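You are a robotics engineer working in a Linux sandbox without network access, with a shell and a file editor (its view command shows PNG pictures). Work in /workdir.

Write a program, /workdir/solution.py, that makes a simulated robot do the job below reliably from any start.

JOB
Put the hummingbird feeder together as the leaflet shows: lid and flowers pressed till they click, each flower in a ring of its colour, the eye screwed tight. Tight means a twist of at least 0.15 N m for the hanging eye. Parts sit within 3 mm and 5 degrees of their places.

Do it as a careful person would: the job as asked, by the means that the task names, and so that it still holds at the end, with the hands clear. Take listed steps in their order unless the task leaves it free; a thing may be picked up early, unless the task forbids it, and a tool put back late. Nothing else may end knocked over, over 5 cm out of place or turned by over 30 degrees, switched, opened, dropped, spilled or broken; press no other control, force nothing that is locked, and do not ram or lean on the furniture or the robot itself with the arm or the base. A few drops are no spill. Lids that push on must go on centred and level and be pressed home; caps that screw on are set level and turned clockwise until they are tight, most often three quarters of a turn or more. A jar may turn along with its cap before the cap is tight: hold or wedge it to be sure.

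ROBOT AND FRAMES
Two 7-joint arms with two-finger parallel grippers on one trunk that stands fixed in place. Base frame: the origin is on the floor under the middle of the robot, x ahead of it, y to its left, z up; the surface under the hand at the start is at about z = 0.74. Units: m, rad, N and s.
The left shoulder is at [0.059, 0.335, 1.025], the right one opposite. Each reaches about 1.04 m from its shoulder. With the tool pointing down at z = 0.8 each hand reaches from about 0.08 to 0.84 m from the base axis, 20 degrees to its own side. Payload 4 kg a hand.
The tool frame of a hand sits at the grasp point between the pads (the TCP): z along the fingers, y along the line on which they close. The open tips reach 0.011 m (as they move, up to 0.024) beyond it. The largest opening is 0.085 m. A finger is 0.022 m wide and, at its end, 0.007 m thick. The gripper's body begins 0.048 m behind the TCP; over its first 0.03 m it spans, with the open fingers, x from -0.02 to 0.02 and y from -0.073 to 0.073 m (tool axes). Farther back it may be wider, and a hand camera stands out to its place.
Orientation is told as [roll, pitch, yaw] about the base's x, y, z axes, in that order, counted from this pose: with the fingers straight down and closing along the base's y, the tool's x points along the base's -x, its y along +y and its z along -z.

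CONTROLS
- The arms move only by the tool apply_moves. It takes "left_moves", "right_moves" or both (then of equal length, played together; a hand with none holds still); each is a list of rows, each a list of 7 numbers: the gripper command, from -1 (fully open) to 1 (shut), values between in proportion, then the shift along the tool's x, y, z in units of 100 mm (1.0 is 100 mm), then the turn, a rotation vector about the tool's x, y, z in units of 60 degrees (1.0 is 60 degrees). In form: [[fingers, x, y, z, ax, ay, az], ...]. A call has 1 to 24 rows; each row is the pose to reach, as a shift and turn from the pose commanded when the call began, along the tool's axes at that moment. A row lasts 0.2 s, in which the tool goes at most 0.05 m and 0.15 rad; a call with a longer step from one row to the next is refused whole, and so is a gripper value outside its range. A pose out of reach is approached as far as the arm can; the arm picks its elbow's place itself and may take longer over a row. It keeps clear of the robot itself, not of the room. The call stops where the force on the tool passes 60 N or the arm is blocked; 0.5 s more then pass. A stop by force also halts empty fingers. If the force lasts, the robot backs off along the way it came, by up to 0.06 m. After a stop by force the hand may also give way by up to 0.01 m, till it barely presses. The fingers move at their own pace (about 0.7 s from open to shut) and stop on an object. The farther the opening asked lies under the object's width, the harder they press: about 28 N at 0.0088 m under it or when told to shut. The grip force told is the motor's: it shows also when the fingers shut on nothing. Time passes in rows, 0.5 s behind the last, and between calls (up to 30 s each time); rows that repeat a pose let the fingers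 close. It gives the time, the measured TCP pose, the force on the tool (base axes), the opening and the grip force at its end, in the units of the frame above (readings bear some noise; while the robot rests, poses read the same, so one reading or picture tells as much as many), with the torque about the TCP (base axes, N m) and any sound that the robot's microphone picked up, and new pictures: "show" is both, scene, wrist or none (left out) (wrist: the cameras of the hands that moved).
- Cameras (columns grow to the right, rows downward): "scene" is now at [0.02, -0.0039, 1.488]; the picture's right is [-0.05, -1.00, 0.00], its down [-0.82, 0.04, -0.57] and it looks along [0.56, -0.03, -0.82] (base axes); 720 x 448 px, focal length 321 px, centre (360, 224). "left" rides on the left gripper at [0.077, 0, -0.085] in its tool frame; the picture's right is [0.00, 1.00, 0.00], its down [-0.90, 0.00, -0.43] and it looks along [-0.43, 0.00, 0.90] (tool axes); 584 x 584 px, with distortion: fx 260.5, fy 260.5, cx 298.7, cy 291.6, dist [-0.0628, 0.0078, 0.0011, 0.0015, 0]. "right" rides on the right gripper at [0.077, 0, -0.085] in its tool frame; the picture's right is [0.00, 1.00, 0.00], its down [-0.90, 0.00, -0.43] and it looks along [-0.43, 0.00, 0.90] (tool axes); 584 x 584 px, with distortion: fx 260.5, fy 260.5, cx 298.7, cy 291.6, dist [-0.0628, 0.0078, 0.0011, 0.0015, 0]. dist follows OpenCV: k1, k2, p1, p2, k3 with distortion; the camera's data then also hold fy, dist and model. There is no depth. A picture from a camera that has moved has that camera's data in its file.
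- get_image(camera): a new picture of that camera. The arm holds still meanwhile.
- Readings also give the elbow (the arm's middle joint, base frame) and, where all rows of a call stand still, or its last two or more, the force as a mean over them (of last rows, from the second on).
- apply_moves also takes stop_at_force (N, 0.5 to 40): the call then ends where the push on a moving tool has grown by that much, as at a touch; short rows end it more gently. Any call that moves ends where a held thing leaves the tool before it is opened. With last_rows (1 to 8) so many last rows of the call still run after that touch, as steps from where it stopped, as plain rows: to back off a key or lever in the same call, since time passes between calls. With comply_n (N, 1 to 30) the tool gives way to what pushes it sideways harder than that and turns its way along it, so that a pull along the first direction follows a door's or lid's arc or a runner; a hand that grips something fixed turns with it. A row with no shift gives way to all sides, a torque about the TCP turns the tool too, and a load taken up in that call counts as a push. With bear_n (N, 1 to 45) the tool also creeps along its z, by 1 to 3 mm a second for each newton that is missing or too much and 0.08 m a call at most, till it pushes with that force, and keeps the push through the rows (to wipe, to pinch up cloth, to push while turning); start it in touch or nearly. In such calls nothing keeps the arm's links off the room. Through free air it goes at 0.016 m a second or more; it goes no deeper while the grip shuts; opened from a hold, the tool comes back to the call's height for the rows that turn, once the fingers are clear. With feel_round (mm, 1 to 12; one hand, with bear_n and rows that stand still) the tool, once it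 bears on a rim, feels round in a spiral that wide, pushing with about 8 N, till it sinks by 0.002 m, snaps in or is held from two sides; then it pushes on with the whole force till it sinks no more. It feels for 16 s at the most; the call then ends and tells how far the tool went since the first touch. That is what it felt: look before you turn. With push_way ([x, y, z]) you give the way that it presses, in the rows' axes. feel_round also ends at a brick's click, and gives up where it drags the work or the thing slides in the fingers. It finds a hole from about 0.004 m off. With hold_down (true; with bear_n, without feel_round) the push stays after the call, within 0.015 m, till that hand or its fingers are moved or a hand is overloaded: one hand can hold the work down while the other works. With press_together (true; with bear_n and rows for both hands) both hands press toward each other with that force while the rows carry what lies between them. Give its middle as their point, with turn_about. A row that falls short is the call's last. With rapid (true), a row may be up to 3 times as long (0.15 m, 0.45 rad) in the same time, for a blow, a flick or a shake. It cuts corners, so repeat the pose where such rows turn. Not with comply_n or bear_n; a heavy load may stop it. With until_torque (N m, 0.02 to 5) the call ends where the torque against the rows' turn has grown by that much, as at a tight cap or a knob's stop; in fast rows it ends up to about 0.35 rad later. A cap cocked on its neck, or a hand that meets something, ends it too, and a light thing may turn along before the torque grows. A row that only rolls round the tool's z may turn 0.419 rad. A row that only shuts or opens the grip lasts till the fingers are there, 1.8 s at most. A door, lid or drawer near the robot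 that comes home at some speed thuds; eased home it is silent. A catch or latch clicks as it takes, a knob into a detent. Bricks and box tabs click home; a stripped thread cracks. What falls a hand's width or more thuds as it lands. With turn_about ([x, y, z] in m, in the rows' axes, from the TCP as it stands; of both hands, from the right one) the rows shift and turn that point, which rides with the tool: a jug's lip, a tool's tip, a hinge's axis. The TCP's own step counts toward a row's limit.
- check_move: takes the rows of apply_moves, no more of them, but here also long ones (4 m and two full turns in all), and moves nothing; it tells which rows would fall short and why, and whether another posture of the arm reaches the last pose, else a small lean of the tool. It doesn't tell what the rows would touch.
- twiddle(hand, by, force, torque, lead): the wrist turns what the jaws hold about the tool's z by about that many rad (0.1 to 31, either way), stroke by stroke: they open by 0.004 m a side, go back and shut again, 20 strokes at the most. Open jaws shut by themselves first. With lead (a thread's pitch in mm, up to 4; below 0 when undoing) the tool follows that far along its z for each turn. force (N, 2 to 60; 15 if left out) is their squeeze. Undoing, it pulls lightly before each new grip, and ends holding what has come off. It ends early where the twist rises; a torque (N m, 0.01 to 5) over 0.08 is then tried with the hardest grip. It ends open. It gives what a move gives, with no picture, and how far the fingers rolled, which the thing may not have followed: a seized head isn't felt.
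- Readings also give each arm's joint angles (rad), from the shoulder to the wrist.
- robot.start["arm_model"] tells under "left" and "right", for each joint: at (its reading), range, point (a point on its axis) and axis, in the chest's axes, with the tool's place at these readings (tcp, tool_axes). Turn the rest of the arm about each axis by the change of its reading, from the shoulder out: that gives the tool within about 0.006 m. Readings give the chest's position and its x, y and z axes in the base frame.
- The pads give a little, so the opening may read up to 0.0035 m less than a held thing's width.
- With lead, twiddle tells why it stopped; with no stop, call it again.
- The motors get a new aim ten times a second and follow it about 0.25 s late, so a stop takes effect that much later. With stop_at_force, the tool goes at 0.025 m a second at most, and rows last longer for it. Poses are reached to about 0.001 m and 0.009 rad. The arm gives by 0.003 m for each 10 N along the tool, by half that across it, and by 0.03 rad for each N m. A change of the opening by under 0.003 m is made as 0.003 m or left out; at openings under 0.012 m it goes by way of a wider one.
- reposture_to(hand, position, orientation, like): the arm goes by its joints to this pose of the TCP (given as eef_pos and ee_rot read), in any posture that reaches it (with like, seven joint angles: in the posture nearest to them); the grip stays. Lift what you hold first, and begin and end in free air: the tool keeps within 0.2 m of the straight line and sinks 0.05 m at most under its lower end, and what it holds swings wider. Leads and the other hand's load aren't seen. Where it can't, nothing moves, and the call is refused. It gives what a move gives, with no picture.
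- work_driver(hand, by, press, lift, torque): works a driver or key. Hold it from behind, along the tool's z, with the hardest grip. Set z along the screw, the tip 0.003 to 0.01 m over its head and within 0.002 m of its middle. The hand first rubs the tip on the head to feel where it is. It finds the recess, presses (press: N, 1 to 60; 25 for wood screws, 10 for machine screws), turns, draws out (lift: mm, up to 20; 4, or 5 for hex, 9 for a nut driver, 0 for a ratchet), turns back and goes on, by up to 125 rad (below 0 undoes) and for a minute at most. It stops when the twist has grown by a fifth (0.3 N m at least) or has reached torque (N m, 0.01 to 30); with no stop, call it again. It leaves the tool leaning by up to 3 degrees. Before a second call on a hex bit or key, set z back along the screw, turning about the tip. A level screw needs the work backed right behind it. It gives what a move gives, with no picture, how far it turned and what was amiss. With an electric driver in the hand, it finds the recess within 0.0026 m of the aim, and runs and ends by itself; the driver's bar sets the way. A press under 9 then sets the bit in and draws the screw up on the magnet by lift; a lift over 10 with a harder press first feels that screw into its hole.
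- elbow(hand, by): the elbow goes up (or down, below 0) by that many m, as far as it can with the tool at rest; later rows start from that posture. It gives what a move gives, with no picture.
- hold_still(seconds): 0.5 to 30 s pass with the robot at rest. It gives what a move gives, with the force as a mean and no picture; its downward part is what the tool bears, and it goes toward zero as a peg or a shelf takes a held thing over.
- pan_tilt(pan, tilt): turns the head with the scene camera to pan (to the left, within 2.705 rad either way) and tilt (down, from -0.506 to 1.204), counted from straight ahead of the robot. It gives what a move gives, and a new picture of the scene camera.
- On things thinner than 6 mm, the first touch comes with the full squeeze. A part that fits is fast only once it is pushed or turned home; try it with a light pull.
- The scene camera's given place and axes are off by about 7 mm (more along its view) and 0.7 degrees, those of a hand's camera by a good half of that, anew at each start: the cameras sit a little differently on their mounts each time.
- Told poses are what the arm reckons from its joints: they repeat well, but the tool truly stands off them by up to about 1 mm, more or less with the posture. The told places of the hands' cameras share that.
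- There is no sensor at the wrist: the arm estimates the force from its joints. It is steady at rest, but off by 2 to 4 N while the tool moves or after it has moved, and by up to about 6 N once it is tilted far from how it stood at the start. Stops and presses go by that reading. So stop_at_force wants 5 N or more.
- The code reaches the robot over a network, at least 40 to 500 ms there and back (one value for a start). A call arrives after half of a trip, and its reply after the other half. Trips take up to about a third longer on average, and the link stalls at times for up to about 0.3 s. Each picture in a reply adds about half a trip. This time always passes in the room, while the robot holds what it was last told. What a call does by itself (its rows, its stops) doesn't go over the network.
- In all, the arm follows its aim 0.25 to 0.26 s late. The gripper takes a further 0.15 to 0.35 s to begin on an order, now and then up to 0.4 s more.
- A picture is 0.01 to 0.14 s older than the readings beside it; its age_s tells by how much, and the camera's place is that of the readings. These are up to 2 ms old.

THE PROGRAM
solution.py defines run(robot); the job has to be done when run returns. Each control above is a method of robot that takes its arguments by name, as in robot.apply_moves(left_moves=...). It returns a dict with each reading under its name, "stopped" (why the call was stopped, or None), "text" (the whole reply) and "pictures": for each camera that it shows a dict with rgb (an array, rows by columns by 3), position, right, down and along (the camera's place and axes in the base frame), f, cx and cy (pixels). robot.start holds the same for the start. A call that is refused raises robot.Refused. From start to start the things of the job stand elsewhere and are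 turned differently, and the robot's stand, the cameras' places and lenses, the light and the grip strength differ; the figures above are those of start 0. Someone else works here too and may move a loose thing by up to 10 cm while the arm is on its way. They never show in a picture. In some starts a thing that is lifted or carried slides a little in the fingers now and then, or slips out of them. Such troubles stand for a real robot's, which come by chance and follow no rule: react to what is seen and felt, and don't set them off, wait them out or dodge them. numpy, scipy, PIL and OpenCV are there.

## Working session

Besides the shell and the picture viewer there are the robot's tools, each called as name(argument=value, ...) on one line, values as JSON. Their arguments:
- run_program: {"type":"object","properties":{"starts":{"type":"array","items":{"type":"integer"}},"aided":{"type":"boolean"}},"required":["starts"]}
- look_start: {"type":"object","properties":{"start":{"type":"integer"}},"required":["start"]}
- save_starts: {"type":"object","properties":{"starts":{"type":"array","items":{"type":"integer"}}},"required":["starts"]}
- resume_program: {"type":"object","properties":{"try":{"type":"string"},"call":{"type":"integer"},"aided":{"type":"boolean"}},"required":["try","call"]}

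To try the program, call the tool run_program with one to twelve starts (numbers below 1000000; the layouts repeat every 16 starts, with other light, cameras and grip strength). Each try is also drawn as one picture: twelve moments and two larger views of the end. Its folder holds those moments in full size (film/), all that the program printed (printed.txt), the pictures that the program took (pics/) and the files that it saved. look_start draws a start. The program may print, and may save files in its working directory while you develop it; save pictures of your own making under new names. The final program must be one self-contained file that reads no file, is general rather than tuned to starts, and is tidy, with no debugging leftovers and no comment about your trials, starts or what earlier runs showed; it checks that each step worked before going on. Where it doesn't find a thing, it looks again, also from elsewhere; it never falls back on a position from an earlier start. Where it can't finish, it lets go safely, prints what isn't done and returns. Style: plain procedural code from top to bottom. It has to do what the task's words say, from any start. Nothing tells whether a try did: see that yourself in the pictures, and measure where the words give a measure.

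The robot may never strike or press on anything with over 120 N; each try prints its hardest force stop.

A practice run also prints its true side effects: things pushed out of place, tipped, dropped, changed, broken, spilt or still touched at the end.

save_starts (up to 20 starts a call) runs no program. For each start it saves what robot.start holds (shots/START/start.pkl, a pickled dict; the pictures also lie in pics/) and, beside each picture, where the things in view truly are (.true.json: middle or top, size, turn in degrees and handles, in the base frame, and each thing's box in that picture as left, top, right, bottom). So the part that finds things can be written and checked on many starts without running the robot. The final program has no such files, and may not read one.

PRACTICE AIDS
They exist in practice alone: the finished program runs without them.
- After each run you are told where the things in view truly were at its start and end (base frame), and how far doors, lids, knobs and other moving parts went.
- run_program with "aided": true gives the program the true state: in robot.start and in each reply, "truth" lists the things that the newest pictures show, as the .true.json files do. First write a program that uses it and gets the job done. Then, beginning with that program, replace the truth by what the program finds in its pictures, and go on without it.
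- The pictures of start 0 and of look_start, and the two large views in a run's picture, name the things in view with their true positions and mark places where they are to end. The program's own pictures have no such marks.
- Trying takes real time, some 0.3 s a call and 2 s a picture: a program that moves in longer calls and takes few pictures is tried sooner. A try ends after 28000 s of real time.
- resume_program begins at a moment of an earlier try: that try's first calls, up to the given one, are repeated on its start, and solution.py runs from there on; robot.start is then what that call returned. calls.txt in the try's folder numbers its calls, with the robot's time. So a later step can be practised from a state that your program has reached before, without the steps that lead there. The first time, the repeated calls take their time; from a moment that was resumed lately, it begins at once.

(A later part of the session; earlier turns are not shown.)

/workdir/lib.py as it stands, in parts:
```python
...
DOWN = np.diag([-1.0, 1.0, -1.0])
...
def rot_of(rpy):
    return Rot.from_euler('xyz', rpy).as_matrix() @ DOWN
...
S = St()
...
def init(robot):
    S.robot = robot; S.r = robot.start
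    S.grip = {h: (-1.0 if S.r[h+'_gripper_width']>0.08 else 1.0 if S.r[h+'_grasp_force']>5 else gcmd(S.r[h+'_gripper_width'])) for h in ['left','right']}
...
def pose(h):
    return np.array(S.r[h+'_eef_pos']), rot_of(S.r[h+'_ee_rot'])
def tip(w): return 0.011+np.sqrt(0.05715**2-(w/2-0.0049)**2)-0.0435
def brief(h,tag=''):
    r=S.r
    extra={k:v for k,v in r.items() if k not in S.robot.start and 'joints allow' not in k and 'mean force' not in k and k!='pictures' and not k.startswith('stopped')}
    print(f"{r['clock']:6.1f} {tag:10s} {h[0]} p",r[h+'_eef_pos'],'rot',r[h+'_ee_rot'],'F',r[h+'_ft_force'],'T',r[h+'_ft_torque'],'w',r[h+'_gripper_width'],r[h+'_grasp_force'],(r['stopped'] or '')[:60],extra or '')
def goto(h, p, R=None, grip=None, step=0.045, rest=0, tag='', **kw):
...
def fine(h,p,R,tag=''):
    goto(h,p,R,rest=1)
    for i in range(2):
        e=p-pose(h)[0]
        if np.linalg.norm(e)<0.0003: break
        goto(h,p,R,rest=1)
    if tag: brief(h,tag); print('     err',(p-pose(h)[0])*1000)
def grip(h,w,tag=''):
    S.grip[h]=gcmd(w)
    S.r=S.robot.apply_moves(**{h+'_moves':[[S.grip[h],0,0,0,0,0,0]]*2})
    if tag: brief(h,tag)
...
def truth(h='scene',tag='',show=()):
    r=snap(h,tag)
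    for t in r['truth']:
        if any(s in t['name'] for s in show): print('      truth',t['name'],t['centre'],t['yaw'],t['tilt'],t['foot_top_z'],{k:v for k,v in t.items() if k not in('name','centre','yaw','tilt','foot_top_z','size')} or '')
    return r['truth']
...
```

resume_program(try="015_start11", call=197, aided=true)

```text
start 11: the program ran to its end; ended at 463 s after 137 calls; force stops 0; side effects: hum eye is still touched; picture: runs/017_start11/film.png
truly, at the start (base frame, m): feeder dish middle [0.438, -0.022, 0.8], turned -72.0 degrees; perch ring middle [0.489, -0.25, 0.746], turned 99.0 degrees; spacer tube middle [0.613, -0.049, 0.757], turned 5.0 degrees; ant moat middle [0.747, -0.043, 0.752], turned 101.0 degrees; red feeder lid middle [0.506, 0.19, 0.752], turned 179.0 degrees; yellow feeder flower middle [0.678, 0.372, 0.752], turned 70.0 degrees; white feeder flower middle [0.575, 0.346, 0.752], turned -176.0 degrees; yellow feeder flower middle [0.617, 0.0, 0.752], turned -55.0 degrees; white feeder flower middle [0.802, 0.231, 0.752], turned -22.0 degrees; yellow feeder flower middle [0.688, 0.058, 0.752], turned 65.0 degrees; white feeder flower middle [0.677, -0.001, 0.752], turned 152.0 degrees; hanging eye middle [0.763, -0.218, 0.749], turned 105.0 degrees; flower rack middle [0.71, 0.17, 0.748], turned -90.0 degrees; thumb nut middle [0.6, -0.5, 0.747], turned -90.0 degrees; lamp crown middle [0.5, -0.525, 0.776], turned -90.0 degrees
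truly, at the end (base frame, m): feeder dish middle [0.438, -0.023, 0.8], turned -70.0 degrees; perch ring middle [0.437, -0.023, 0.782], turned 91.0 degrees; spacer tube middle [0.438, -0.023, 0.808], turned 7.0 degrees; ant moat middle [0.438, -0.023, 0.837], turned 99.0 degrees; red feeder lid middle [0.438, -0.023, 0.778], turned -179.0 degrees; yellow feeder flower middle [0.678, 0.372, 0.752], turned 70.0 degrees; white feeder flower middle [0.575, 0.346, 0.752], turned -176.0 degrees; yellow feeder flower middle [0.617, 0.0, 0.752], turned -55.0 degrees; white feeder flower middle [0.802, 0.231, 0.752], turned -22.0 degrees; yellow feeder flower middle [0.688, 0.058, 0.752], turned 65.0 degrees; white feeder flower middle [0.677, -0.001, 0.752], turned 152.0 degrees; hanging eye middle [0.438, -0.023, 0.876], turned 30.0 degrees; lamp crown middle [0.5, -0.525, 0.776], turned -90.0 degrees; thumb nut middle [0.6, -0.5, 0.747], turned -90.0 degrees; flower rack middle [0.71, 0.17, 0.748], turned -90.0 degrees; thumb nut middle [0.6, -0.57, 0.747], turned -90.0 degrees
ruth hanging eye [0.438, -0.023, 0.876] 58.0 0 [0.853, 0.9] 
 432.5 turn       l p [0.4376, -0.0236, 0.9002] rot [-0.011, 0.008, 0.915] F [-0.6, 0.2, 23.6] T [-0.08, -0.08, 0.15] w 0.0055 40.2  
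       Tz [0.17 0.16 0.17 0.16] mean 0.165 Fz 23.5 None
      truth feeder dish [0.438, -0.023, 0.8] -70.0 0 [0.74, 0.86] 
      truth hanging eye [0.438, -0.023, 0.876] 53.0 0 [0.853, 0.9] 
 439.0 turn       l p [0.4376, -0.0238, 0.9001] rot [-0.01, 0.005, 0.819] F [-1.2, 0.9, 26.2] T [-0.07, 0.07, 0.05] w 0.0055 40.4  
       Tz [0.07 0.05 0.06 0.04] mean 0.055 Fz 26.0 None
      truth feeder dish [0.438, -0.023, 0.8] -70.0 0 [0.74, 0.86] 
      truth hanging eye [0.438, -0.023, 0.876] 47.0 0 [0.852, 0.9] 
 445.5 turn       l p [0.4375, -0.0237, 0.9001] rot [-0.014, 0.005, 0.719] F [-0.6, -0.4, 23.3] T [0.2, 0.14, 0.14] w 0.0061 40.6  
       Tz [0.13 0.14 0.13 0.14] mean 0.135 Fz 23.4 None
      truth feeder dish [0.438, -0.023, 0.8] -70.0 0 [0.74, 0.86] 
      truth hanging eye [0.438, -0.023, 0.876] 41.0 0 [0.852, 0.9] 
 451.8 turn       l p [0.4375, -0.0238, 0.9] rot [-0.014, 0.004, 0.616] F [-2.3, 0.6, 24.7] T [0.13, -0.05, 0.16] w 0.0061 40.9  
       Tz [0.18 0.17 0.15 0.17] mean 0.168 Fz 24.7 None
      truth feeder dish [0.438, -0.023, 0.8] -70.0 0 [0.74, 0.86] 
      truth hanging eye [0.438, -0.024, 0.876] 36.0 0 [0.852, 0.9] 
 458.2 turn       l p [0.4375, -0.0238, 0.9] rot [-0.014, 0.002, 0.517] F [-1.0, -0.3, 25.1] T [0.02, 0.24, 0.1] w 0.0061 41.1  
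       Tz [0.12 0.1  0.09 0.1 ] mean 0.103 Fz 24.9 None
      truth feeder dish [0.438, -0.023, 0.8] -70.0 0 [0.74, 0.86] 
      truth hanging eye [0.438, -0.023, 0.876] 30.0 0 [0.852, 0.9] 
clock: 458.2
left_eef_pos: [0.4375, -0.0238, 0.9]
left_ee_rot: [-0.014, 0.002, 0.517]
left_ft_force: [-1.0, -0.3, 25.1]
left_ft_torque: [0.02, 0.24, 0.1]
left_gripper_width: 0.0061
left_grasp_force: 41.1
left_joint angles: [1.293, 0.777, 0.984, 1.511, -0.682, 1.211, 2.424]
left_elbow: [0.15, 0.045, 1.3207]
right_eef_pos: [0.4513, -0.3008, 0.9999]
right_ee_rot: [-0.003, -0.002, 2.289]
right_ft_force: [1.2, -0.5, -2.0]
right_ft_torque: [0.14, 0.49, 0.05]
right_gripper_width: 0.0447
right_grasp_force: 0.1
right_joint angles: [-0.089, 0.257, -0.201, 1.721, 0.052, 1.168, -0.979]
right_elbow: [0.1648, -0.345, 1.4319]
left joints allow a turn about the tool's z of: [1.92, -5.76]
chest position: [-0.0003, -0.0002, 1.0248]
chest axes: [[1.0, 0.0, 0.0003], [0.0, 1.0, 0.0], [-0.0003, 0.0, 1.0]]
head pan, tilt: [-0.148, 0.958]
```

```bash
cd /workdir && cut -c1-220 runs/017_start11/printed.txt | sed 's/truth //' | head -100
```

```text
 313.2 turn       l p [0.4353, -0.0223, 0.9007] rot [0.0, -0.002, -0.63] F [0.1, 0.6, 0.2] T [-0.04, 0.01, 0.08] w 0.0055 40.5  
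 315.0 open       l p [0.4353, -0.0224, 0.9008] rot [0.0, -0.002, -0.628] F [0.0, 0.3, 0.3] T [-0.08, 0.01, 0.09] w 0.0447 0.1  
 318.6 turn       l p [0.4355, -0.0226, 0.9009] rot [0.003, 0.002, 2.52] F [-0.9, 0.2, -0.2] T [-0.02, -0.21, 0.1] w 0.0447 0.1  
 320.3 shut       l p [0.4355, -0.0224, 0.9008] rot [0.003, 0.002, 2.519] F [-0.6, 0.2, -0.1] T [0.01, -0.25, 0.1] w 0.0055 40.5  
       Tz [0.08 0.11 0.1  0.1  0.11 0.11] mean 0.102 Fz -0.1 None
 329.4 bear       l p [0.4357, -0.0224, 0.9007] rot [0.005, 0.002, 2.519] F [-4.9, 2.4, 24.0] T [0.21, 0.0, 0.1] w 0.0055 40.1  
       Tz [0.11 0.12 0.11 0.13 0.12 0.11] mean 0.117 Fz 23.8 None
 337.9 turn       l p [0.436, -0.0228, 0.9008] rot [-0.002, 0.005, 2.417] F [-2.8, 1.3, 22.5] T [0.19, 0.19, 0.16] w 0.0055 40.4  
       Tz [0.14 0.15 0.15 0.15] mean 0.148 Fz 22.5 None
      feeder dish [0.436, -0.022, 0.8] -69.0 0 [0.74, 0.86] 
      hanging eye [0.436, -0.022, 0.876] 139.0 0 [0.853, 0.9] 
 344.1 turn       l p [0.4364, -0.023, 0.9007] rot [0.0, 0.007, 2.318] F [-4.3, 1.0, 24.6] T [-0.11, -0.14, 0.04] w 0.0055 40.6  
       Tz [0.04 0.01 0.04 0.01] mean 0.025 Fz 23.6 None
      feeder dish [0.437, -0.022, 0.8] -69.0 0 [0.74, 0.86] 
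      hanging eye [0.437, -0.022, 0.876] 133.0 0 [0.853, 0.9] 
 350.5 turn       l p [0.4366, -0.023, 0.9004] rot [-0.002, 0.012, 2.218] F [-2.1, 0.5, 24.7] T [-0.03, -0.1, 0.03] w 0.0055 39.9  
       Tz [0.02 0.04 0.01 0.03] mean 0.025 Fz 24.6 None
      feeder dish [0.437, -0.022, 0.8] -69.0 0 [0.74, 0.86] 
      hanging eye [0.437, -0.022, 0.876] 127.0 0 [0.853, 0.9] 
 356.9 turn       l p [0.4367, -0.0231, 0.9003] rot [-0.003, 0.01, 2.112] F [-0.6, 0.4, 24.0] T [0.07, 0.07, 0.07] w 0.0055 40.9  
       Tz [0.06 0.07 0.07 0.05] mean 0.062 Fz 23.8 None
      feeder dish [0.437, -0.022, 0.8] -69.0 0 [0.74, 0.86] 
      hanging eye [0.437, -0.023, 0.876] 121.0 0 [0.853, 0.9] 
 363.2 turn       l p [0.4369, -0.0232, 0.9003] rot [-0.004, 0.01, 2.018] F [-2.3, 1.3, 26.6] T [-0.05, -0.07, 0.06] w 0.0055 40.8  
       Tz [0.05 0.04 0.05 0.05] mean 0.048 Fz 26.4 None
      feeder dish [0.437, -0.023, 0.8] -69.0 0 [0.74, 0.86] 
      hanging eye [0.437, -0.023, 0.876] 116.0 0 [0.853, 0.9] 
 369.4 turn       l p [0.437, -0.0233, 0.9003] rot [-0.004, 0.011, 1.918] F [-1.2, 1.0, 24.0] T [-0.07, -0.04, 0.19] w 0.0055 41.2  
       Tz [0.16 0.16 0.17 0.16] mean 0.163 Fz 23.9 None
      feeder dish [0.437, -0.023, 0.8] -69.0 0 [0.74, 0.86] 
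      hanging eye [0.437, -0.023, 0.876] 110.0 0 [0.853, 0.9] 
 375.8 turn       l p [0.4369, -0.0231, 0.9002] rot [-0.002, 0.01, 1.819] F [-3.7, 1.0, 26.5] T [0.09, -0.13, 0.11] w 0.0055 40.7  
       Tz [0.09 0.07 0.1  0.08] mean 0.085 Fz 26.5 None
      feeder dish [0.437, -0.023, 0.8] -69.0 0 [0.74, 0.86] 
      hanging eye [0.437, -0.023, 0.876] 104.0 0 [0.853, 0.9] 
 382.1 turn       l p [0.4371, -0.0232, 0.9002] rot [-0.002, 0.01, 1.715] F [-2.5, -0.2, 24.7] T [-0.07, -0.11, 0.11] w 0.0055 40.4  
       Tz [0.1  0.08 0.1  0.11] mean 0.098 Fz 24.7 None
      feeder dish [0.438, -0.023, 0.8] -69.0 0 [0.74, 0.86] 
      hanging eye [0.438, -0.023, 0.876] 98.0 0 [0.853, 0.9] 
 388.4 turn       l p [0.4373, -0.0232, 0.9002] rot [-0.005, 0.01, 1.616] F [-3.9, 0.5, 25.6] T [0.05, -0.21, 0.07] w 0.0055 40.8  
       Tz [0.07 0.04 0.05 0.06] mean 0.055 Fz 25.4 None
      feeder dish [0.438, -0.023, 0.8] -69.0 0 [0.74, 0.86] 
      hanging eye [0.438, -0.023, 0.876] 93.0 0 [0.853, 0.9] 
 394.7 turn       l p [0.4373, -0.0233, 0.9002] rot [-0.007, 0.011, 1.519] F [-0.4, 0.3, 25.8] T [-0.03, -0.06, 0.25] w 0.0055 41.1  
       Tz [0.25 0.24 0.23 0.23] mean 0.237 Fz 25.9 None
      feeder dish [0.438, -0.023, 0.8] -69.0 0 [0.74, 0.86] 
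      hanging eye [0.438, -0.023, 0.876] 87.0 0 [0.853, 0.9] 
 400.9 turn       l p [0.4374, -0.0234, 0.9001] rot [-0.005, 0.01, 1.415] F [-2.1, 0.6, 26.5] T [0.17, 0.22, 0.1] w 0.0055 40.6  
       Tz [0.1  0.09 0.08 0.08] mean 0.088 Fz 26.2 None
      feeder dish [0.438, -0.023, 0.8] -69.0 0 [0.74, 0.86] 
      hanging eye [0.438, -0.023, 0.876] 81.0 0 [0.853, 0.9] 
 407.2 turn       l p [0.4376, -0.0234, 0.9003] rot [-0.007, 0.011, 1.318] F [-0.9, -0.3, 23.9] T [0.08, -0.04, 0.07] w 0.0055 40.9  
       Tz [0.06 0.05 0.06 0.05] mean 0.055 Fz 23.9 None
      feeder dish [0.438, -0.023, 0.8] -69.0 0 [0.74, 0.86] 
      hanging eye [0.438, -0.023, 0.876] 76.0 0 [0.853, 0.9] 
 413.6 turn       l p [0.4375, -0.0234, 0.9003] rot [-0.011, 0.011, 1.218] F [-1.4, 0.1, 22.5] T [0.1, -0.06, 0.08] w 0.0055 40.1  
       Tz [0.1  0.07 0.09 0.08] mean 0.085 Fz 22.1 None
      feeder dish [0.438, -0.023, 0.8] -69.0 0 [0.74, 0.86] 
      hanging eye [0.438, -0.023, 0.876] 70.0 0 [0.853, 0.9] 
 419.9 turn       l p [0.4376, -0.0235, 0.9002] rot [-0.011, 0.011, 1.121] F [-1.6, 0.5, 27.1] T [0.07, -0.09, 0.12] w 0.0055 40.6  
       Tz [0.12 0.09 0.1  0.11] mean 0.105 Fz 27.0 None
      feeder dish [0.438, -0.023, 0.8] -69.0 0 [0.74, 0.86] 
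      hanging eye [0.438, -0.023, 0.876] 64.0 0 [0.853, 0.9] 
 426.2 turn       l p [0.4376, -0.0236, 0.9002] rot [-0.01, 0.009, 1.014] F [-2.6, 1.8, 26.1] T [-0.25, -0.11, 0.06] w 0.0055 40.5  
       Tz [0.06 0.06 0.08 0.05] mean 0.062 Fz 25.8 None
      feeder dish [0.438, -0.023, 0.8] -70.0 0 [0.74, 0.86] 
      hanging eye [0.438, -0.023, 0.876] 58.0 0 [0.853, 0.9] 
 432.5 turn       l p [0.4376, -0.0236, 0.9002] rot [-0.011, 0.008, 0.915] F [-0.6, 0.2, 23.6] T [-0.08, -0.08, 0.15] w 0.0055 40.2  
       Tz [0.17 0.16 0.17 0.16] mean 0.165 Fz 23.5 None
      feeder dish [0.438, -0.023, 0.8] -70.0 0 [0.74, 0.86] 
      hanging eye [0.438, -0.023, 0.876] 53.0 0 [0.853, 0.9] 
 439.0 turn       l p [0.4376, -0.0238, 0.9001] rot [-0.01, 0.005, 0.819] F [-1.2, 0.9, 26.2] T [-0.07, 0.07, 0.05] w 0.0055 40.4  
       Tz [0.07 0.05 0.06 0.04] mean 0.055 Fz 26.0 None
      feeder dish [0.438, -0.023, 0.8] -70.0 0 [0.74, 0.86] 
      hanging eye [0.438, -0.023, 0.876] 47.0 0 [0.852, 0.9] 
 445.5 turn       l p [0.4375, -0.0237, 0.9001] rot [-0.014, 0.005, 0.719] F [-0.6, -0.4, 23.3] T [0.2, 0.14, 0.14] w 0.0061 40.6  
       Tz [0.13 0.14 0.13 0.14] mean 0.135 Fz 23.4 None
      feeder dish [0.438, -0.023, 0.8] -70.0 0 [0.74, 0.86] 
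      hanging eye [0.438, -0.023, 0.876] 41.0 0 [0.852, 0.9] 
 451.8 turn       l p [0.4375, -0.0238, 0.9] rot [-0.014, 0.004, 0.616] F [-2.3, 0.6, 24.7] T [0.13, -0.05, 0.16] w 0.0061 40.9  
       Tz [0.18 0.17 0.15 0.17] mean 0.168 Fz 24.7 None
      feeder dish [0.438, -0.023, 0.8] -70.0 0 [0.74, 0.86] 
      hanging eye [0.438, -0.024, 0.876] 36.0 0 [0.852, 0.9] 
 458.2 turn       l p [0.4375, -0.0238, 0.9] rot [-0.014, 0.002, 0.517] F [-1.0, -0.3, 25.1] T [0.02, 0.24, 0.1] w 0.0061 41.1  
       Tz [0.12 0.1  0.09 0.1 ] mean 0.103 Fz 24.9 None
      feeder dish [0.438, -0.023, 0.8] -70.0 0 [0.74, 0.86] 
      hanging eye [0.438, -0.023, 0.876] 30.0 0 [0.852, 0.9] 
clock: 458.2
left_eef_pos: [0.4375, -0.0238, 0.9]
left_ee_rot: [-0.014, 0.002, 0.517]
left_ft_force: [-1.0, -0.3, 25.1]
left_ft_torque: [0.02, 0.24, 0.1]
left_gripper_width: 0.0061
left_grasp_force: 41.1
left_joint angles: [1.293, 0.777, 0.984, 1.511, -0.682, 1.211, 2.424]
left_elbow: [0.15, 0.045, 1.3207]
right_eef_pos: [0.4513, -0.3008, 0.9999]
right_ee_rot: [-0.003, -0.002, 2.289]
right_ft_force: [1.2, -0.5, -2.0]
right_ft_torque: [0.14, 0.49, 0.05]
```

```bash
cd /workdir && tail -3 runs/017_start11/calls.txt; cat > solution.py <<'EOF'
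exec(open('/workdir/lib.py').read())
def turn(h,ang,step=0.3,drop=0.0,tag='turn',rest=0,**kw):
    n=int(np.ceil(abs(ang)/step))
    S.r=S.robot.apply_moves(**{h+'_moves':[[S.grip[h],0,0,float(drop*10*min(i+1,n)/n),0,0,float(ang*min(i+1,n)/n/np.radians(60))] for i in range(n+rest)]},**kw)
    brief(h,tag)
def run(robot):
    init(robot)
    h='left'
    for rep in range(9):
        p,R=pose(h)
        grip(h,0.045,'open')
        turn(h,-np.pi,0.4)
        fine(h,p,rot_of([0,0,0.517+np.pi]),'fine')
        grip(h,0,'shut')
        for k in range(4):
            turn(h,np.pi/4,0.1,bear_n=15,until_torque=0.4)
            if S.r['stopped']: break
        T=truth(h,'turn',['eye','dish'])
        if S.r['stopped']: break
    print(S.r['text'])
EOF
```

```text
332 461.8 s hold_still
333 463.0 s hold_still
334 463.2 s get_image
```

resume_program(try="017_start11", call=334, aided=true)

```text
start 11: the program ran to its end; ended at 597 s after 71 calls; force stops 0; side effects: hum eye is still touched; picture: runs/018_start11/film.png
truly, at the start (base frame, m): feeder dish middle [0.438, -0.022, 0.8], turned -72.0 degrees; perch ring middle [0.489, -0.25, 0.746], turned 99.0 degrees; spacer tube middle [0.613, -0.049, 0.757], turned 5.0 degrees; ant moat middle [0.747, -0.043, 0.752], turned 101.0 degrees; red feeder lid middle [0.506, 0.19, 0.752], turned 179.0 degrees; yellow feeder flower middle [0.678, 0.372, 0.752], turned 70.0 degrees; white feeder flower middle [0.575, 0.346, 0.752], turned -176.0 degrees; yellow feeder flower middle [0.617, 0.0, 0.752], turned -55.0 degrees; white feeder flower middle [0.802, 0.231, 0.752], turned -22.0 degrees; yellow feeder flower middle [0.688, 0.058, 0.752], turned 65.0 degrees; white feeder flower middle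 [0.677, -0.001, 0.752], turned 152.0 degrees; hanging eye middle [0.763, -0.218, 0.749], turned 105.0 degrees; flower rack middle [0.71, 0.17, 0.748], turned -90.0 degrees; thumb nut middle [0.6, -0.5, 0.747], turned -90.0 degrees; lamp crown middle [0.5, -0.525, 0.776], turned -90.0 degrees
truly, at the end (base frame, m): feeder dish middle [0.443, -0.027, 0.8], turned -106.0 degrees; perch ring middle [0.443, -0.026, 0.782], turned 55.0 degrees; spacer tube middle [0.444, -0.027, 0.807], turned -30.0 degrees; ant moat middle [0.443, -0.027, 0.837], turned 63.0 degrees; red feeder lid middle [0.443, -0.027, 0.778], turned 145.0 degrees; yellow feeder flower middle [0.678, 0.372, 0.752], turned 70.0 degrees; white feeder flower middle [0.575, 0.346, 0.752], turned -176.0 degrees; yellow feeder flower middle [0.617, 0.0, 0.752], turned -55.0 degrees; white feeder flower middle [0.802, 0.231, 0.752], turned -22.0 degrees; yellow feeder flower middle [0.688, 0.058, 0.752], turned 65.0 degrees; white feeder flower middle [0.677, -0.001, 0.752], turned 152.0 degrees; hanging eye middle [0.443, -0.027, 0.873], turned 13.0 degrees; lamp crown middle [0.5, -0.525, 0.776], turned -90.0 degrees; thumb nut middle [0.6, -0.5, 0.747], turned -90.0 degrees; flower rack middle [0.71, 0.17, 0.748], turned -90.0 degrees; thumb nut middle [0.6, -0.57, 0.747], turned -90.0 degrees
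4, 0.18] w 0.0061 40.4  
 577.6 turn       l p [0.4419, -0.0259, 0.8966] rot [0.004, -0.003, 2.878] F [-4.7, 4.6, 15.4] T [0.0, -0.1, 0.09] w 0.0061 41.0  
 580.0 turn       l p [0.4423, -0.0256, 0.8964] rot [0.0, -0.001, 2.092] F [-1.5, 3.8, 14.4] T [0.1, 0.11, 0.08] w 0.0061 41.0  
 582.3 turn       l p [0.4429, -0.0259, 0.8962] rot [0.0, -0.002, 1.312] F [-0.2, 2.9, 14.6] T [0.17, 0.03, 0.27] w 0.0061 41.1  
 584.6 turn       l p [0.4427, -0.028, 0.8962] rot [-0.003, 0.002, 0.527] F [-1.7, 1.6, 12.6] T [-0.22, -0.28, 0.2] w 0.0061 40.6  
      truth feeder dish [0.442, -0.028, 0.8] -91.0 0 [0.74, 0.86] 
      truth hanging eye [0.442, -0.028, 0.873] 31.0 0 [0.849, 0.896] 
 587.1 open       l p [0.4425, -0.0279, 0.8963] rot [-0.002, 0.002, 0.525] F [-0.8, 2.1, -1.6] T [-0.39, -0.24, -0.06] w 0.0447 0.1  
 590.8 turn       l p [0.442, -0.0266, 0.887] rot [-0.003, -0.005, -2.619] F [-0.4, -0.8, -1.6] T [-0.03, -0.08, 0.05] w 0.0447 0.0  
 593.1 fine       l p [0.4429, -0.028, 0.8961] rot [0.001, 0.002, -2.621] F [-0.2, 0.3, -1.4] T [-0.16, -0.03, 0.01] w 0.0447 0.0  
     err [-0.2  0.   0.1]
 594.8 shut       l p [0.4429, -0.0279, 0.896] rot [0.0, 0.002, -2.62] F [-0.3, 0.7, -1.5] T [-0.2, -0.06, 0.02] w 0.0061 41.2  
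 596.4 turn       l p [0.444, -0.0276, 0.8959] rot [0.0, 0.003, -2.915] F [-1.9, 1.3, -0.6] T [-0.11, -0.14, 0.14] w 0.0061 40.9 stopped in row 4 (left hand): the torque grew by the amount  
      truth feeder dish [0.443, -0.027, 0.8] -106.0 0 [0.74, 0.86] 
      truth hanging eye [0.443, -0.027, 0.873] 13.0 0 [0.849, 0.896] 
clock: 596.4
left_eef_pos: [0.444, -0.0276, 0.8959]
left_ee_rot: [0.0, 0.003, -2.915]
left_ft_force: [-1.9, 1.3, -0.6]
left_ft_torque: [-0.11, -0.14, 0.14]
left_gripper_width: 0.0061
left_grasp_force: 40.9
left_joint angles: [1.405, 1.026, 1.415, 1.48, -1.011, 1.484, -0.22]
left_elbow: [0.13, -0.0258, 1.237]
right_eef_pos: [0.4515, -0.3008, 0.9999]
right_ee_rot: [-0.003, -0.002, 2.288]
right_ft_force: [1.3, -0.1, -1.7]
right_ft_torque: [0.09, 0.46, -0.02]
right_gripper_width: 0.0447
right_grasp_force: 0.0
right_joint angles: [-0.089, 0.257, -0.201, 1.721, 0.052, 1.168, -0.979]
right_elbow: [0.165, -0.3451, 1.4321]
left joints allow a turn about the tool's z of: [4.712, -2.967]
chest position: [-0.0, -0.0002, 1.0248]
chest axes: [[1.0, 0.0, 0.0], [0.0, 1.0, 0.0], [0.0, 0.0, 1.0]]
head pan, tilt: [-0.148, 0.958]
stopped in row 4 (left hand): the torque grew by the amount asked; the commanded pose is now the measured one
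```

```bash
cd /workdir && cut -c1-220 runs/018_start11/printed.txt | sed 's/truth //' | head -100
```

```text
 465.4 open       l p [0.4378, -0.0236, 0.9] rot [-0.009, 0.003, 0.517] F [-1.0, -0.5, -0.5] T [-0.09, -0.24, -0.02] w 0.0447 0.1  
 469.1 turn       l p [0.435, -0.022, 0.8851] rot [-0.002, 0.003, -2.622] F [-2.2, 0.8, -1.8] T [-0.16, -0.36, 0.14] w 0.0447 0.1  
 472.4 fine       l p [0.4373, -0.024, 0.8997] rot [0.0, -0.005, -2.627] F [-1.3, -0.1, -0.9] T [-0.01, -0.31, 0.08] w 0.0447 0.1  
     err [0.2 0.2 0.2]
 474.3 shut       l p [0.4372, -0.0236, 0.8996] rot [0.0, -0.003, -2.627] F [-1.2, 0.5, -1.1] T [-0.11, -0.23, 0.07] w 0.0055 40.6  
 476.7 turn       l p [0.4374, -0.0235, 0.8994] rot [0.004, -0.006, 2.873] F [-4.2, 2.0, 16.4] T [0.01, -0.02, -0.03] w 0.0055 40.9  
 479.0 turn       l p [0.4376, -0.0236, 0.8993] rot [0.003, -0.003, 2.088] F [-5.3, 2.4, 15.4] T [0.01, -0.13, 0.03] w 0.0055 41.2  
 481.3 turn       l p [0.4378, -0.0237, 0.8992] rot [0.0, 0.0, 1.301] F [-1.0, 1.5, 13.3] T [0.12, -0.07, -0.05] w 0.0055 40.7  
 484.0 turn       l p [0.438, -0.0239, 0.8991] rot [-0.004, 0.0, 0.519] F [-3.1, 3.9, 14.5] T [-0.05, -0.29, 0.0] w 0.0055 40.8  
      feeder dish [0.438, -0.023, 0.8] -70.0 0 [0.74, 0.86] 
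      hanging eye [0.438, -0.024, 0.876] -150.0 0 [0.852, 0.899] 
 486.5 open       l p [0.4378, -0.0238, 0.8992] rot [-0.004, 0.0, 0.519] F [-1.0, 1.1, -1.2] T [-0.23, -0.19, -0.07] w 0.0447 0.1  
 490.1 turn       l p [0.4368, -0.0235, 0.89] rot [0.002, 0.0, -2.626] F [-1.5, -0.3, -0.6] T [0.07, -0.3, 0.02] w 0.0447 0.1  
 493.5 fine       l p [0.4373, -0.0245, 0.8997] rot [-0.005, 0.005, -2.621] F [-1.5, -0.1, -0.9] T [0.09, -0.2, 0.08] w 0.0447 0.0  
     err [ 0.7  0.6 -0.6]
 495.9 shut       l p [0.4372, -0.0244, 0.8996] rot [-0.005, 0.005, -2.621] F [-2.1, 0.8, -1.3] T [0.07, -0.23, 0.04] w 0.0055 41.0  
 498.4 turn       l p [0.4377, -0.024, 0.8996] rot [0.0, 0.002, 2.874] F [-5.0, 3.4, 15.8] T [-0.13, -0.31, 0.03] w 0.0055 40.5  
 500.7 turn       l p [0.4383, -0.0243, 0.8994] rot [0.0, 0.0, 2.094] F [-5.1, 3.3, 14.9] T [-0.16, -0.39, 0.14] w 0.0055 41.1  
 503.0 turn       l p [0.4387, -0.0243, 0.8992] rot [0.0, 0.002, 1.308] F [-3.6, 2.5, 12.3] T [-0.05, -0.11, 0.07] w 0.0061 40.8  
 505.3 turn       l p [0.4388, -0.0243, 0.8989] rot [-0.002, -0.003, 0.52] F [-1.6, 3.4, 14.4] T [-0.05, 0.09, -0.02] w 0.0061 40.6  
      feeder dish [0.439, -0.024, 0.8] -70.0 0 [0.74, 0.86] 
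      hanging eye [0.439, -0.024, 0.875] 30.0 0 [0.851, 0.899] 
 507.6 open       l p [0.4389, -0.0243, 0.899] rot [-0.002, -0.001, 0.52] F [-0.6, 0.0, -1.3] T [-0.06, -0.05, -0.05] w 0.0447 0.1  
 511.1 turn       l p [0.437, -0.0248, 0.8894] rot [-0.004, 0.007, -2.623] F [-2.0, 0.9, -2.0] T [-0.18, -0.26, 0.14] w 0.0447 0.1  
 514.4 fine       l p [0.4392, -0.0234, 0.8988] rot [-0.005, 0.004, -2.627] F [-0.1, 0.8, -0.9] T [-0.03, -0.08, 0.05] w 0.0447 0.0  
     err [-0.4 -0.9  0.1]
 516.1 shut       l p [0.4394, -0.0236, 0.8985] rot [-0.003, 0.005, -2.627] F [0.4, -0.3, -0.9] T [-0.1, -0.13, 0.01] w 0.0061 41.0  
 518.4 turn       l p [0.4393, -0.0246, 0.8983] rot [0.004, 0.007, 2.875] F [-2.4, 0.1, 14.7] T [-0.02, -0.17, 0.16] w 0.0061 40.8  
 520.7 turn       l p [0.439, -0.0254, 0.8982] rot [-0.004, 0.009, 2.088] F [-3.6, -1.5, 16.0] T [0.11, 0.25, 0.03] w 0.0061 40.2  
 523.1 turn       l p [0.4382, -0.0254, 0.8979] rot [-0.009, 0.009, 1.307] F [-4.1, -0.4, 15.2] T [-0.14, 0.05, 0.12] w 0.0061 40.6  
 525.5 turn       l p [0.4379, -0.025, 0.8977] rot [-0.003, 0.005, 0.517] F [-6.5, 2.2, 14.8] T [0.11, -0.11, 0.02] w 0.0061 40.6  
      feeder dish [0.439, -0.024, 0.8] -70.0 0 [0.74, 0.86] 
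      hanging eye [0.439, -0.024, 0.874] -150.0 0 [0.851, 0.898] 
 528.0 open       l p [0.4378, -0.0249, 0.8977] rot [-0.003, 0.005, 0.515] F [-1.5, -0.1, -1.1] T [0.16, -0.26, 0.04] w 0.0447 0.0  
 531.6 turn       l p [0.4384, -0.0239, 0.8891] rot [-0.002, 0.007, -2.625] F [-1.0, 0.1, -0.1] T [-0.1, -0.35, -0.07] w 0.0447 0.1  
 532.7 fine       l p [0.4379, -0.0249, 0.8978] rot [0.005, 0.0, -2.623] F [-0.5, 0.1, -1.7] T [-0.03, -0.03, -0.14] w 0.0447 0.1  
     err [ 0.  -0.1 -0.1]
 534.6 shut       l p [0.4383, -0.0246, 0.8976] rot [0.002, -0.005, -2.623] F [0.4, 1.3, -1.5] T [-0.21, -0.11, 0.03] w 0.0061 40.3  
 537.0 turn       l p [0.4384, -0.0243, 0.8977] rot [0.005, -0.003, 2.878] F [-4.0, 4.2, 14.9] T [0.05, 0.24, -0.03] w 0.0061 40.5  
 539.4 turn       l p [0.4392, -0.0242, 0.8973] rot [0.002, -0.002, 2.091] F [-4.7, 4.9, 16.1] T [-0.04, -0.18, 0.03] w 0.0061 40.8  
 541.7 turn       l p [0.4399, -0.0244, 0.8971] rot [0.0, -0.001, 1.307] F [-4.4, 3.4, 16.2] T [0.06, -0.24, 0.2] w 0.0061 41.2  
 544.0 turn       l p [0.4404, -0.0248, 0.8969] rot [-0.005, 0.0, 0.52] F [-3.1, 1.7, 14.3] T [0.18, -0.41, 0.08] w 0.0061 41.5  
      feeder dish [0.44, -0.025, 0.8] -71.0 0 [0.74, 0.86] 
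      hanging eye [0.44, -0.025, 0.874] 30.0 0 [0.85, 0.897] 
 546.4 open       l p [0.4404, -0.0248, 0.8969] rot [-0.003, 0.0, 0.52] F [-1.7, -0.6, -0.2] T [0.02, -0.35, 0.09] w 0.0447 0.1  
 549.9 turn       l p [0.4379, -0.0252, 0.8888] rot [0.005, 0.002, -2.618] F [-1.7, 0.3, -1.4] T [-0.09, -0.23, 0.06] w 0.0447 0.0  
 553.2 fine       l p [0.4409, -0.0251, 0.8973] rot [-0.002, 0.005, -2.623] F [-1.7, -0.8, -0.3] T [0.14, -0.4, 0.02] w 0.0447 0.0  
     err [-0.5  0.3 -0.4]
 555.1 shut       l p [0.4406, -0.0247, 0.8971] rot [0.002, 0.002, -2.624] F [-2.0, 0.7, -0.6] T [0.11, -0.23, -0.02] w 0.0061 40.4  
 557.5 turn       l p [0.4408, -0.0254, 0.8969] rot [0.004, 0.004, 2.873] F [-4.9, 0.1, 13.9] T [0.01, -0.17, 0.09] w 0.0061 40.3  
 559.9 turn       l p [0.4404, -0.026, 0.8968] rot [0.0, 0.005, 2.086] F [-5.9, 1.0, 15.7] T [0.1, -0.26, 0.1] w 0.0061 40.5  
 562.1 turn       l p [0.4399, -0.0262, 0.8967] rot [-0.009, 0.005, 1.302] F [-4.7, 2.4, 16.0] T [-0.14, -0.13, 0.08] w 0.0061 41.0  
 564.5 turn       l p [0.4408, -0.026, 0.8965] rot [-0.009, 0.005, 0.518] F [-4.4, 2.6, 13.4] T [-0.12, 0.11, 0.1] w 0.0061 41.1  
      feeder dish [0.442, -0.025, 0.8] -72.0 0 [0.74, 0.86] 
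      hanging eye [0.442, -0.025, 0.873] -150.0 0 [0.849, 0.897] 
 566.7 open       l p [0.4409, -0.0259, 0.8966] rot [-0.007, 0.005, 0.518] F [-0.6, 0.9, -1.7] T [-0.11, -0.07, 0.03] w 0.0447 0.1  
 570.2 turn       l p [0.4409, -0.0241, 0.8872] rot [0.002, 0.002, -2.623] F [-0.7, 0.8, -0.9] T [-0.13, -0.23, -0.03] w 0.0447 0.1  
 573.6 fine       l p [0.4415, -0.0268, 0.8969] rot [-0.003, -0.003, -2.627] F [-0.4, 1.1, -1.5] T [-0.07, 0.02, 0.12] w 0.0447 0.0  
     err [-0.7  0.8 -0.4]
 575.3 shut       l p [0.4413, -0.0264, 0.8969] rot [-0.002, -0.003, -2.62] F [-0.8, 1.3, -0.9] T [-0.14, -0.14, 0.18] w 0.0061 40.4  
 577.6 turn       l p [0.4419, -0.0259, 0.8966] rot [0.004, -0.003, 2.878] F [-4.7, 4.6, 15.4] T [0.0, -0.1, 0.09] w 0.0061 41.0  
 580.0 turn       l p [0.4423, -0.0256, 0.8964] rot [0.0, -0.001, 2.092] F [-1.5, 3.8, 14.4] T [0.1, 0.11, 0.08] w 0.0061 41.0  
 582.3 turn       l p [0.4429, -0.0259, 0.8962] rot [0.0, -0.002, 1.312] F [-0.2, 2.9, 14.6] T [0.17, 0.03, 0.27] w 0.0061 41.1  
 584.6 turn       l p [0.4427, -0.028, 0.8962] rot [-0.003, 0.002, 0.527] F [-1.7, 1.6, 12.6] T [-0.22, -0.28, 0.2] w 0.0061 40.6  
      feeder dish [0.442, -0.028, 0.8] -91.0 0 [0.74, 0.86] 
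      hanging eye [0.442, -0.028, 0.873] 31.0 0 [0.849, 0.896] 
 587.1 open       l p [0.4425, -0.0279, 0.8963] rot [-0.002, 0.002, 0.525] F [-0.8, 2.1, -1.6] T [-0.39, -0.24, -0.06] w 0.0447 0.1  
 590.8 turn       l p [0.442, -0.0266, 0.887] rot [-0.003, -0.005, -2.619] F [-0.4, -0.8, -1.6] T [-0.03, -0.08, 0.05] w 0.0447 0.0  
 593.1 fine       l p [0.4429, -0.028, 0.8961] rot [0.001, 0.002, -2.621] F [-0.2, 0.3, -1.4] T [-0.16, -0.03, 0.01] w 0.0447 0.0  
     err [-0.2  0.   0.1]
 594.8 shut       l p [0.4429, -0.0279, 0.896] rot [0.0, 0.002, -2.62] F [-0.3, 0.7, -1.5] T [-0.2, -0.06, 0.02] w 0.0061 41.2  
 596.4 turn       l p [0.444, -0.0276, 0.8959] rot [0.0, 0.003, -2.915] F [-1.9, 1.3, -0.6] T [-0.11, -0.14, 0.14] w 0.0061 40.9 stopped in row 4 (left hand): the torque grew by the amount  
      feeder dish [0.443, -0.027, 0.8] -106.0 0 [0.74, 0.86] 
      hanging eye [0.443, -0.027, 0.873] 13.0 0 [0.849, 0.896] 
clock: 596.4
left_eef_pos: [0.444, -0.0276, 0.8959]
left_ee_rot: [0.0, 0.003, -2.915]
left_ft_force: [-1.9, 1.3, -0.6]
left_ft_torque: [-0.11, -0.14, 0.14]
left_gripper_width: 0.0061
left_grasp_force: 40.9
left_joint angles: [1.405, 1.026, 1.415, 1.48, -1.011, 1.484, -0.22]
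left_elbow: [0.13, -0.0258, 1.237]
right_eef_pos: [0.4515, -0.3008, 0.9999]
right_ee_rot: [-0.003, -0.002, 2.288]
right_ft_force: [1.3, -0.1, -1.7]
right_ft_torque: [0.09, 0.46, -0.02]
right_gripper_width: 0.0447
right_grasp_force: 0.0
right_joint angles: [-0.089, 0.257, -0.201, 1.721, 0.052, 1.168, -0.979]
right_elbow: [0.165, -0.3451, 1.4321]
left joints allow a turn about the tool's z of: [4.712, -2.967]
chest position: [-0.0, -0.0002, 1.0248]
chest axes: [[1.0, 0.0, 0.0], [0.0, 1.0, 0.0], [0.0, 0.0, 1.0]]
head pan, tilt: [-0.148, 0.958]
stopped in row 4 (left hand): the torque grew by the amount asked; the commanded pose is now the measured one
```

```bash
cd /workdir && grep -n " 56[3-9]\.\| 57[0-9]\." runs/018_start11/calls.txt | head; sed -n '335,405p' runs/018_start11/calls.txt | awk '{printf "%s:%s:%s  ", $1,$2,substr($4,1,3)}'; cat > solution.py <<'EOF'
exec(open('/workdir/lib.py').read())
def turn(h,ang,step=0.3,drop=0.0,tag='turn',rest=0,**kw):
    n=int(np.ceil(abs(ang)/step))
    S.r=S.robot.apply_moves(**{h+'_moves':[[S.grip[h],0,0,float(drop*10*min(i+1,n)/n),0,0,float(ang*min(i+1,n)/n/np.radians(60))] for i in range(n+rest)]},**kw)
    brief(h,tag)
def run(robot):
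    init(robot)
    h='right'
    c=np.array([0.442,-0.025,0.7765]); a=np.radians(-60); d=np.array([np.cos(a),np.sin(a),0])
    lean=np.radians(45)
    z=-d*np.sin(lean)-Z*np.cos(lean); x=d*np.cos(lean)-Z*np.sin(lean); R=np.column_stack([x,np.cross(z,x),z])
    print(Rot.from_matrix(R@DOWN).as_euler('xyz'))
    grip(h,0,'shut')
    corner=c+0.06*d
    p=corner-z*tip(0)-x*0.011
    goto(h,p+0.05*d+0.06*Z,R,tag='pre')
    fine(h,p+0.01*Z,R,'over')
    truth(h,'hold',['dish'])
    goto(h,p-0.02*Z,R,step=0.003,stop_at_force=15,tag='press')
    truth('scene','hold',['dish'])
    h='left'
    for k in range(24):
        turn(h,0.1,0.05,drop=0.00002)
        T=truth(h,'turn',['eye','dish'])
    brief('right')
    print(S.r['text'])
EOF
```

```text
386:386 564.5 s apply_moves
387:387 564.7 s get_image
388:388 566.7 s apply_moves
389:389 570.2 s apply_moves
390:390 571.3 s apply_moves
391:391 572.5 s apply_moves
392:392 573.6 s apply_moves
393:393 575.3 s apply_moves
394:394 577.6 s apply_moves
335:465.4:app  336:469.1:app  337:470.2:app  338:471.3:app  339:472.4:app  340:474.3:app  341:476.7:app  342:479.0:app  343:481.3:app  344:484.0:app  345:484.2:get  346:486.5:app  347:490.1:app  348:491.2:app  349:492.4:app  350:493.5:app  351:495.9:app  352:498.4:app  353:500.7:app  354:503.0:app  355:505.3:app  356:505.5:get  357:507.6:app  358:511.1:app  359:512.2:app  360:513.3:app  361:514.4:app  362:516.1:app  363:518.4:app  364:520.7:app  365:523.1:app  366:525.5:app  367:525.6:get  368:528.0:app  369:531.6:app  370:532.7:app  371:534.6:app  372:537.0:app  373:539.4:app  374:541.7:app  375:544.0:app  376:544.2:get  377:546.4:app  378:549.9:app  379:551.0:app  380:552.1:app  381:553.2:app  382:555.1:app  383:557.5:app  384:559.9:app  385:562.1:app  386:564.5:app  387:564.7:get  388:566.7:app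  389:570.2:app  390:571.3:app  391:572.5:app  392:573.6:app  393:575.3:app  394:577.6:app  395:580.0:app  396:582.3:app  397:584.6:app  398:584.9:get  399:587.1:app  400:590.8:app  401:591.9:app  402:593.1:app  403:594.8:app  404:596.4:app  405:596.7:get  
```

resume_program(try="018_start11", call=393, aided=true)

```text
start 11: the program ran to its end; ended at 620 s after 56 calls; force stops 0; side effects: hum lid is still touched; hum eye is still touched; picture: runs/019_start11/film.png
truly, at the start (base frame, m): feeder dish middle [0.438, -0.022, 0.8], turned -72.0 degrees; perch ring middle [0.489, -0.25, 0.746], turned 99.0 degrees; spacer tube middle [0.613, -0.049, 0.757], turned 5.0 degrees; ant moat middle [0.747, -0.043, 0.752], turned 101.0 degrees; red feeder lid middle [0.506, 0.19, 0.752], turned 179.0 degrees; yellow feeder flower middle [0.678, 0.372, 0.752], turned 70.0 degrees; white feeder flower middle [0.575, 0.346, 0.752], turned -176.0 degrees; yellow feeder flower middle [0.617, 0.0, 0.752], turned -55.0 degrees; white feeder flower middle [0.802, 0.231, 0.752], turned -22.0 degrees; yellow feeder flower middle [0.688, 0.058, 0.752], turned 65.0 degrees; white feeder flower middle [0.677, -0.001, 0.752], turned 152.0 degrees; hanging eye middle [0.763, -0.218, 0.749], turned 105.0 degrees; flower rack middle [0.71, 0.17, 0.748], turned -90.0 degrees; thumb nut middle [0.6, -0.5, 0.747], turned -90.0 degrees; lamp crown middle [0.5, -0.525, 0.776], turned -90.0 degrees
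truly, at the end (base frame, m): feeder dish middle [0.442, -0.027, 0.8], turned -76.0 degrees; perch ring middle [0.441, -0.026, 0.782], turned 85.0 degrees; ant moat middle [0.442, -0.027, 0.837], turned 93.0 degrees; red feeder lid middle [0.442, -0.027, 0.778], turned 175.0 degrees; yellow feeder flower middle [0.678, 0.372, 0.752], turned 70.0 degrees; white feeder flower middle [0.575, 0.346, 0.752], turned -176.0 degrees; yellow feeder flower middle [0.617, 0.0, 0.752], turned -55.0 degrees; yellow feeder flower middle [0.688, 0.058, 0.752], turned 65.0 degrees; white feeder flower middle [0.677, -0.001, 0.752], turned 152.0 degrees; hanging eye middle [0.442, -0.027, 0.873], turned 73.0 degrees; flower rack middle [0.71, 0.17, 0.748], turned -90.0 degrees; thumb nut middle [0.6, -0.5, 0.747], turned -90.0 degrees; lamp crown middle [0.5, -0.525, 0.776], turned -90.0 degrees; leaflet middle [0.929, -0.04, 0.873], turned -90.0 degrees
1.763] F [-1.1, 1.6, -0.4] T [-0.18, -0.17, 0.0] w 0.0061 41.3  
      truth feeder dish [0.442, -0.026, 0.8] -72.0 0 [0.74, 0.86] 
      truth hanging eye [0.442, -0.027, 0.873] 101.0 0 [0.849, 0.896] 
 614.0 turn       l p [0.4419, -0.0261, 0.8966] rot [0.002, -0.004, 1.662] F [-1.6, 0.6, -1.3] T [-0.09, -0.24, 0.06] w 0.0061 40.9  
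      truth feeder dish [0.442, -0.026, 0.8] -72.0 0 [0.74, 0.86] 
      truth hanging eye [0.442, -0.026, 0.873] 95.0 0 [0.849, 0.896] 
 615.5 turn       l p [0.442, -0.0261, 0.8967] rot [0.002, -0.004, 1.564] F [-1.7, 0.5, -0.3] T [0.01, -0.49, 0.11] w 0.0061 40.5  
      truth feeder dish [0.442, -0.026, 0.8] -72.0 0 [0.74, 0.86] 
      truth hanging eye [0.442, -0.026, 0.873] 90.0 0 [0.849, 0.896] 
 616.9 turn       l p [0.4423, -0.0263, 0.8966] rot [0.0, -0.002, 1.464] F [-0.2, 1.1, -1.0] T [0.04, -0.35, 0.05] w 0.0061 41.0  
      truth feeder dish [0.442, -0.027, 0.8] -73.0 0 [0.74, 0.86] 
      truth hanging eye [0.442, -0.027, 0.873] 84.0 0 [0.849, 0.896] 
 618.4 turn       l p [0.442, -0.0265, 0.8966] rot [0.004, -0.002, 1.366] F [2.8, 1.4, -0.3] T [-0.16, 0.14, 0.12] w 0.0061 40.2  
      truth feeder dish [0.442, -0.027, 0.8] -75.0 0 [0.74, 0.86] 
      truth hanging eye [0.442, -0.027, 0.873] 79.0 0 [0.849, 0.896] 
 619.8 turn       l p [0.4421, -0.0266, 0.8966] rot [0.004, -0.001, 1.268] F [0.6, 1.5, -0.5] T [-0.31, -0.02, 0.06] w 0.0061 40.3  
      truth feeder dish [0.442, -0.027, 0.8] -76.0 0 [0.74, 0.86] 
      truth hanging eye [0.442, -0.027, 0.873] 73.0 0 [0.849, 0.896] 
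 619.8            r p [0.477, -0.0856, 0.8007] rot [-0.004, -0.782, 2.096] F [-2.0, 0.3, -0.9] T [0.2, 0.15, 0.06] w 0.0 29.3  
clock: 619.8
left_eef_pos: [0.4421, -0.0266, 0.8966]
left_ee_rot: [0.004, -0.001, 1.268]
left_ft_force: [0.6, 1.5, -0.5]
left_ft_torque: [-0.31, -0.02, 0.06]
left_gripper_width: 0.0061
left_grasp_force: 40.3
left_joint angles: [1.299, 0.819, 1.026, 1.477, -0.716, 1.257, 1.686]
left_elbow: [0.1521, 0.0329, 1.308]
right_eef_pos: [0.477, -0.0856, 0.8007]
right_ee_rot: [-0.004, -0.782, 2.096]
right_ft_force: [-2.0, 0.3, -0.9]
right_ft_torque: [0.2, 0.15, 0.06]
right_gripper_width: 0.0
right_grasp_force: 29.3
right_joint angles: [-0.112, 0.986, -0.367, 1.548, -0.492, 1.018, -0.852]
right_elbow: [0.4071, -0.3739, 1.2591]
left joints allow a turn about the tool's z of: [2.618, -5.061]
chest position: [-0.0, -0.0002, 1.0248]
chest axes: [[1.0, 0.0, 0.0], [0.0, 1.0, 0.0], [0.0, 0.0, 1.0]]
head pan, tilt: [-0.148, 0.958]
```

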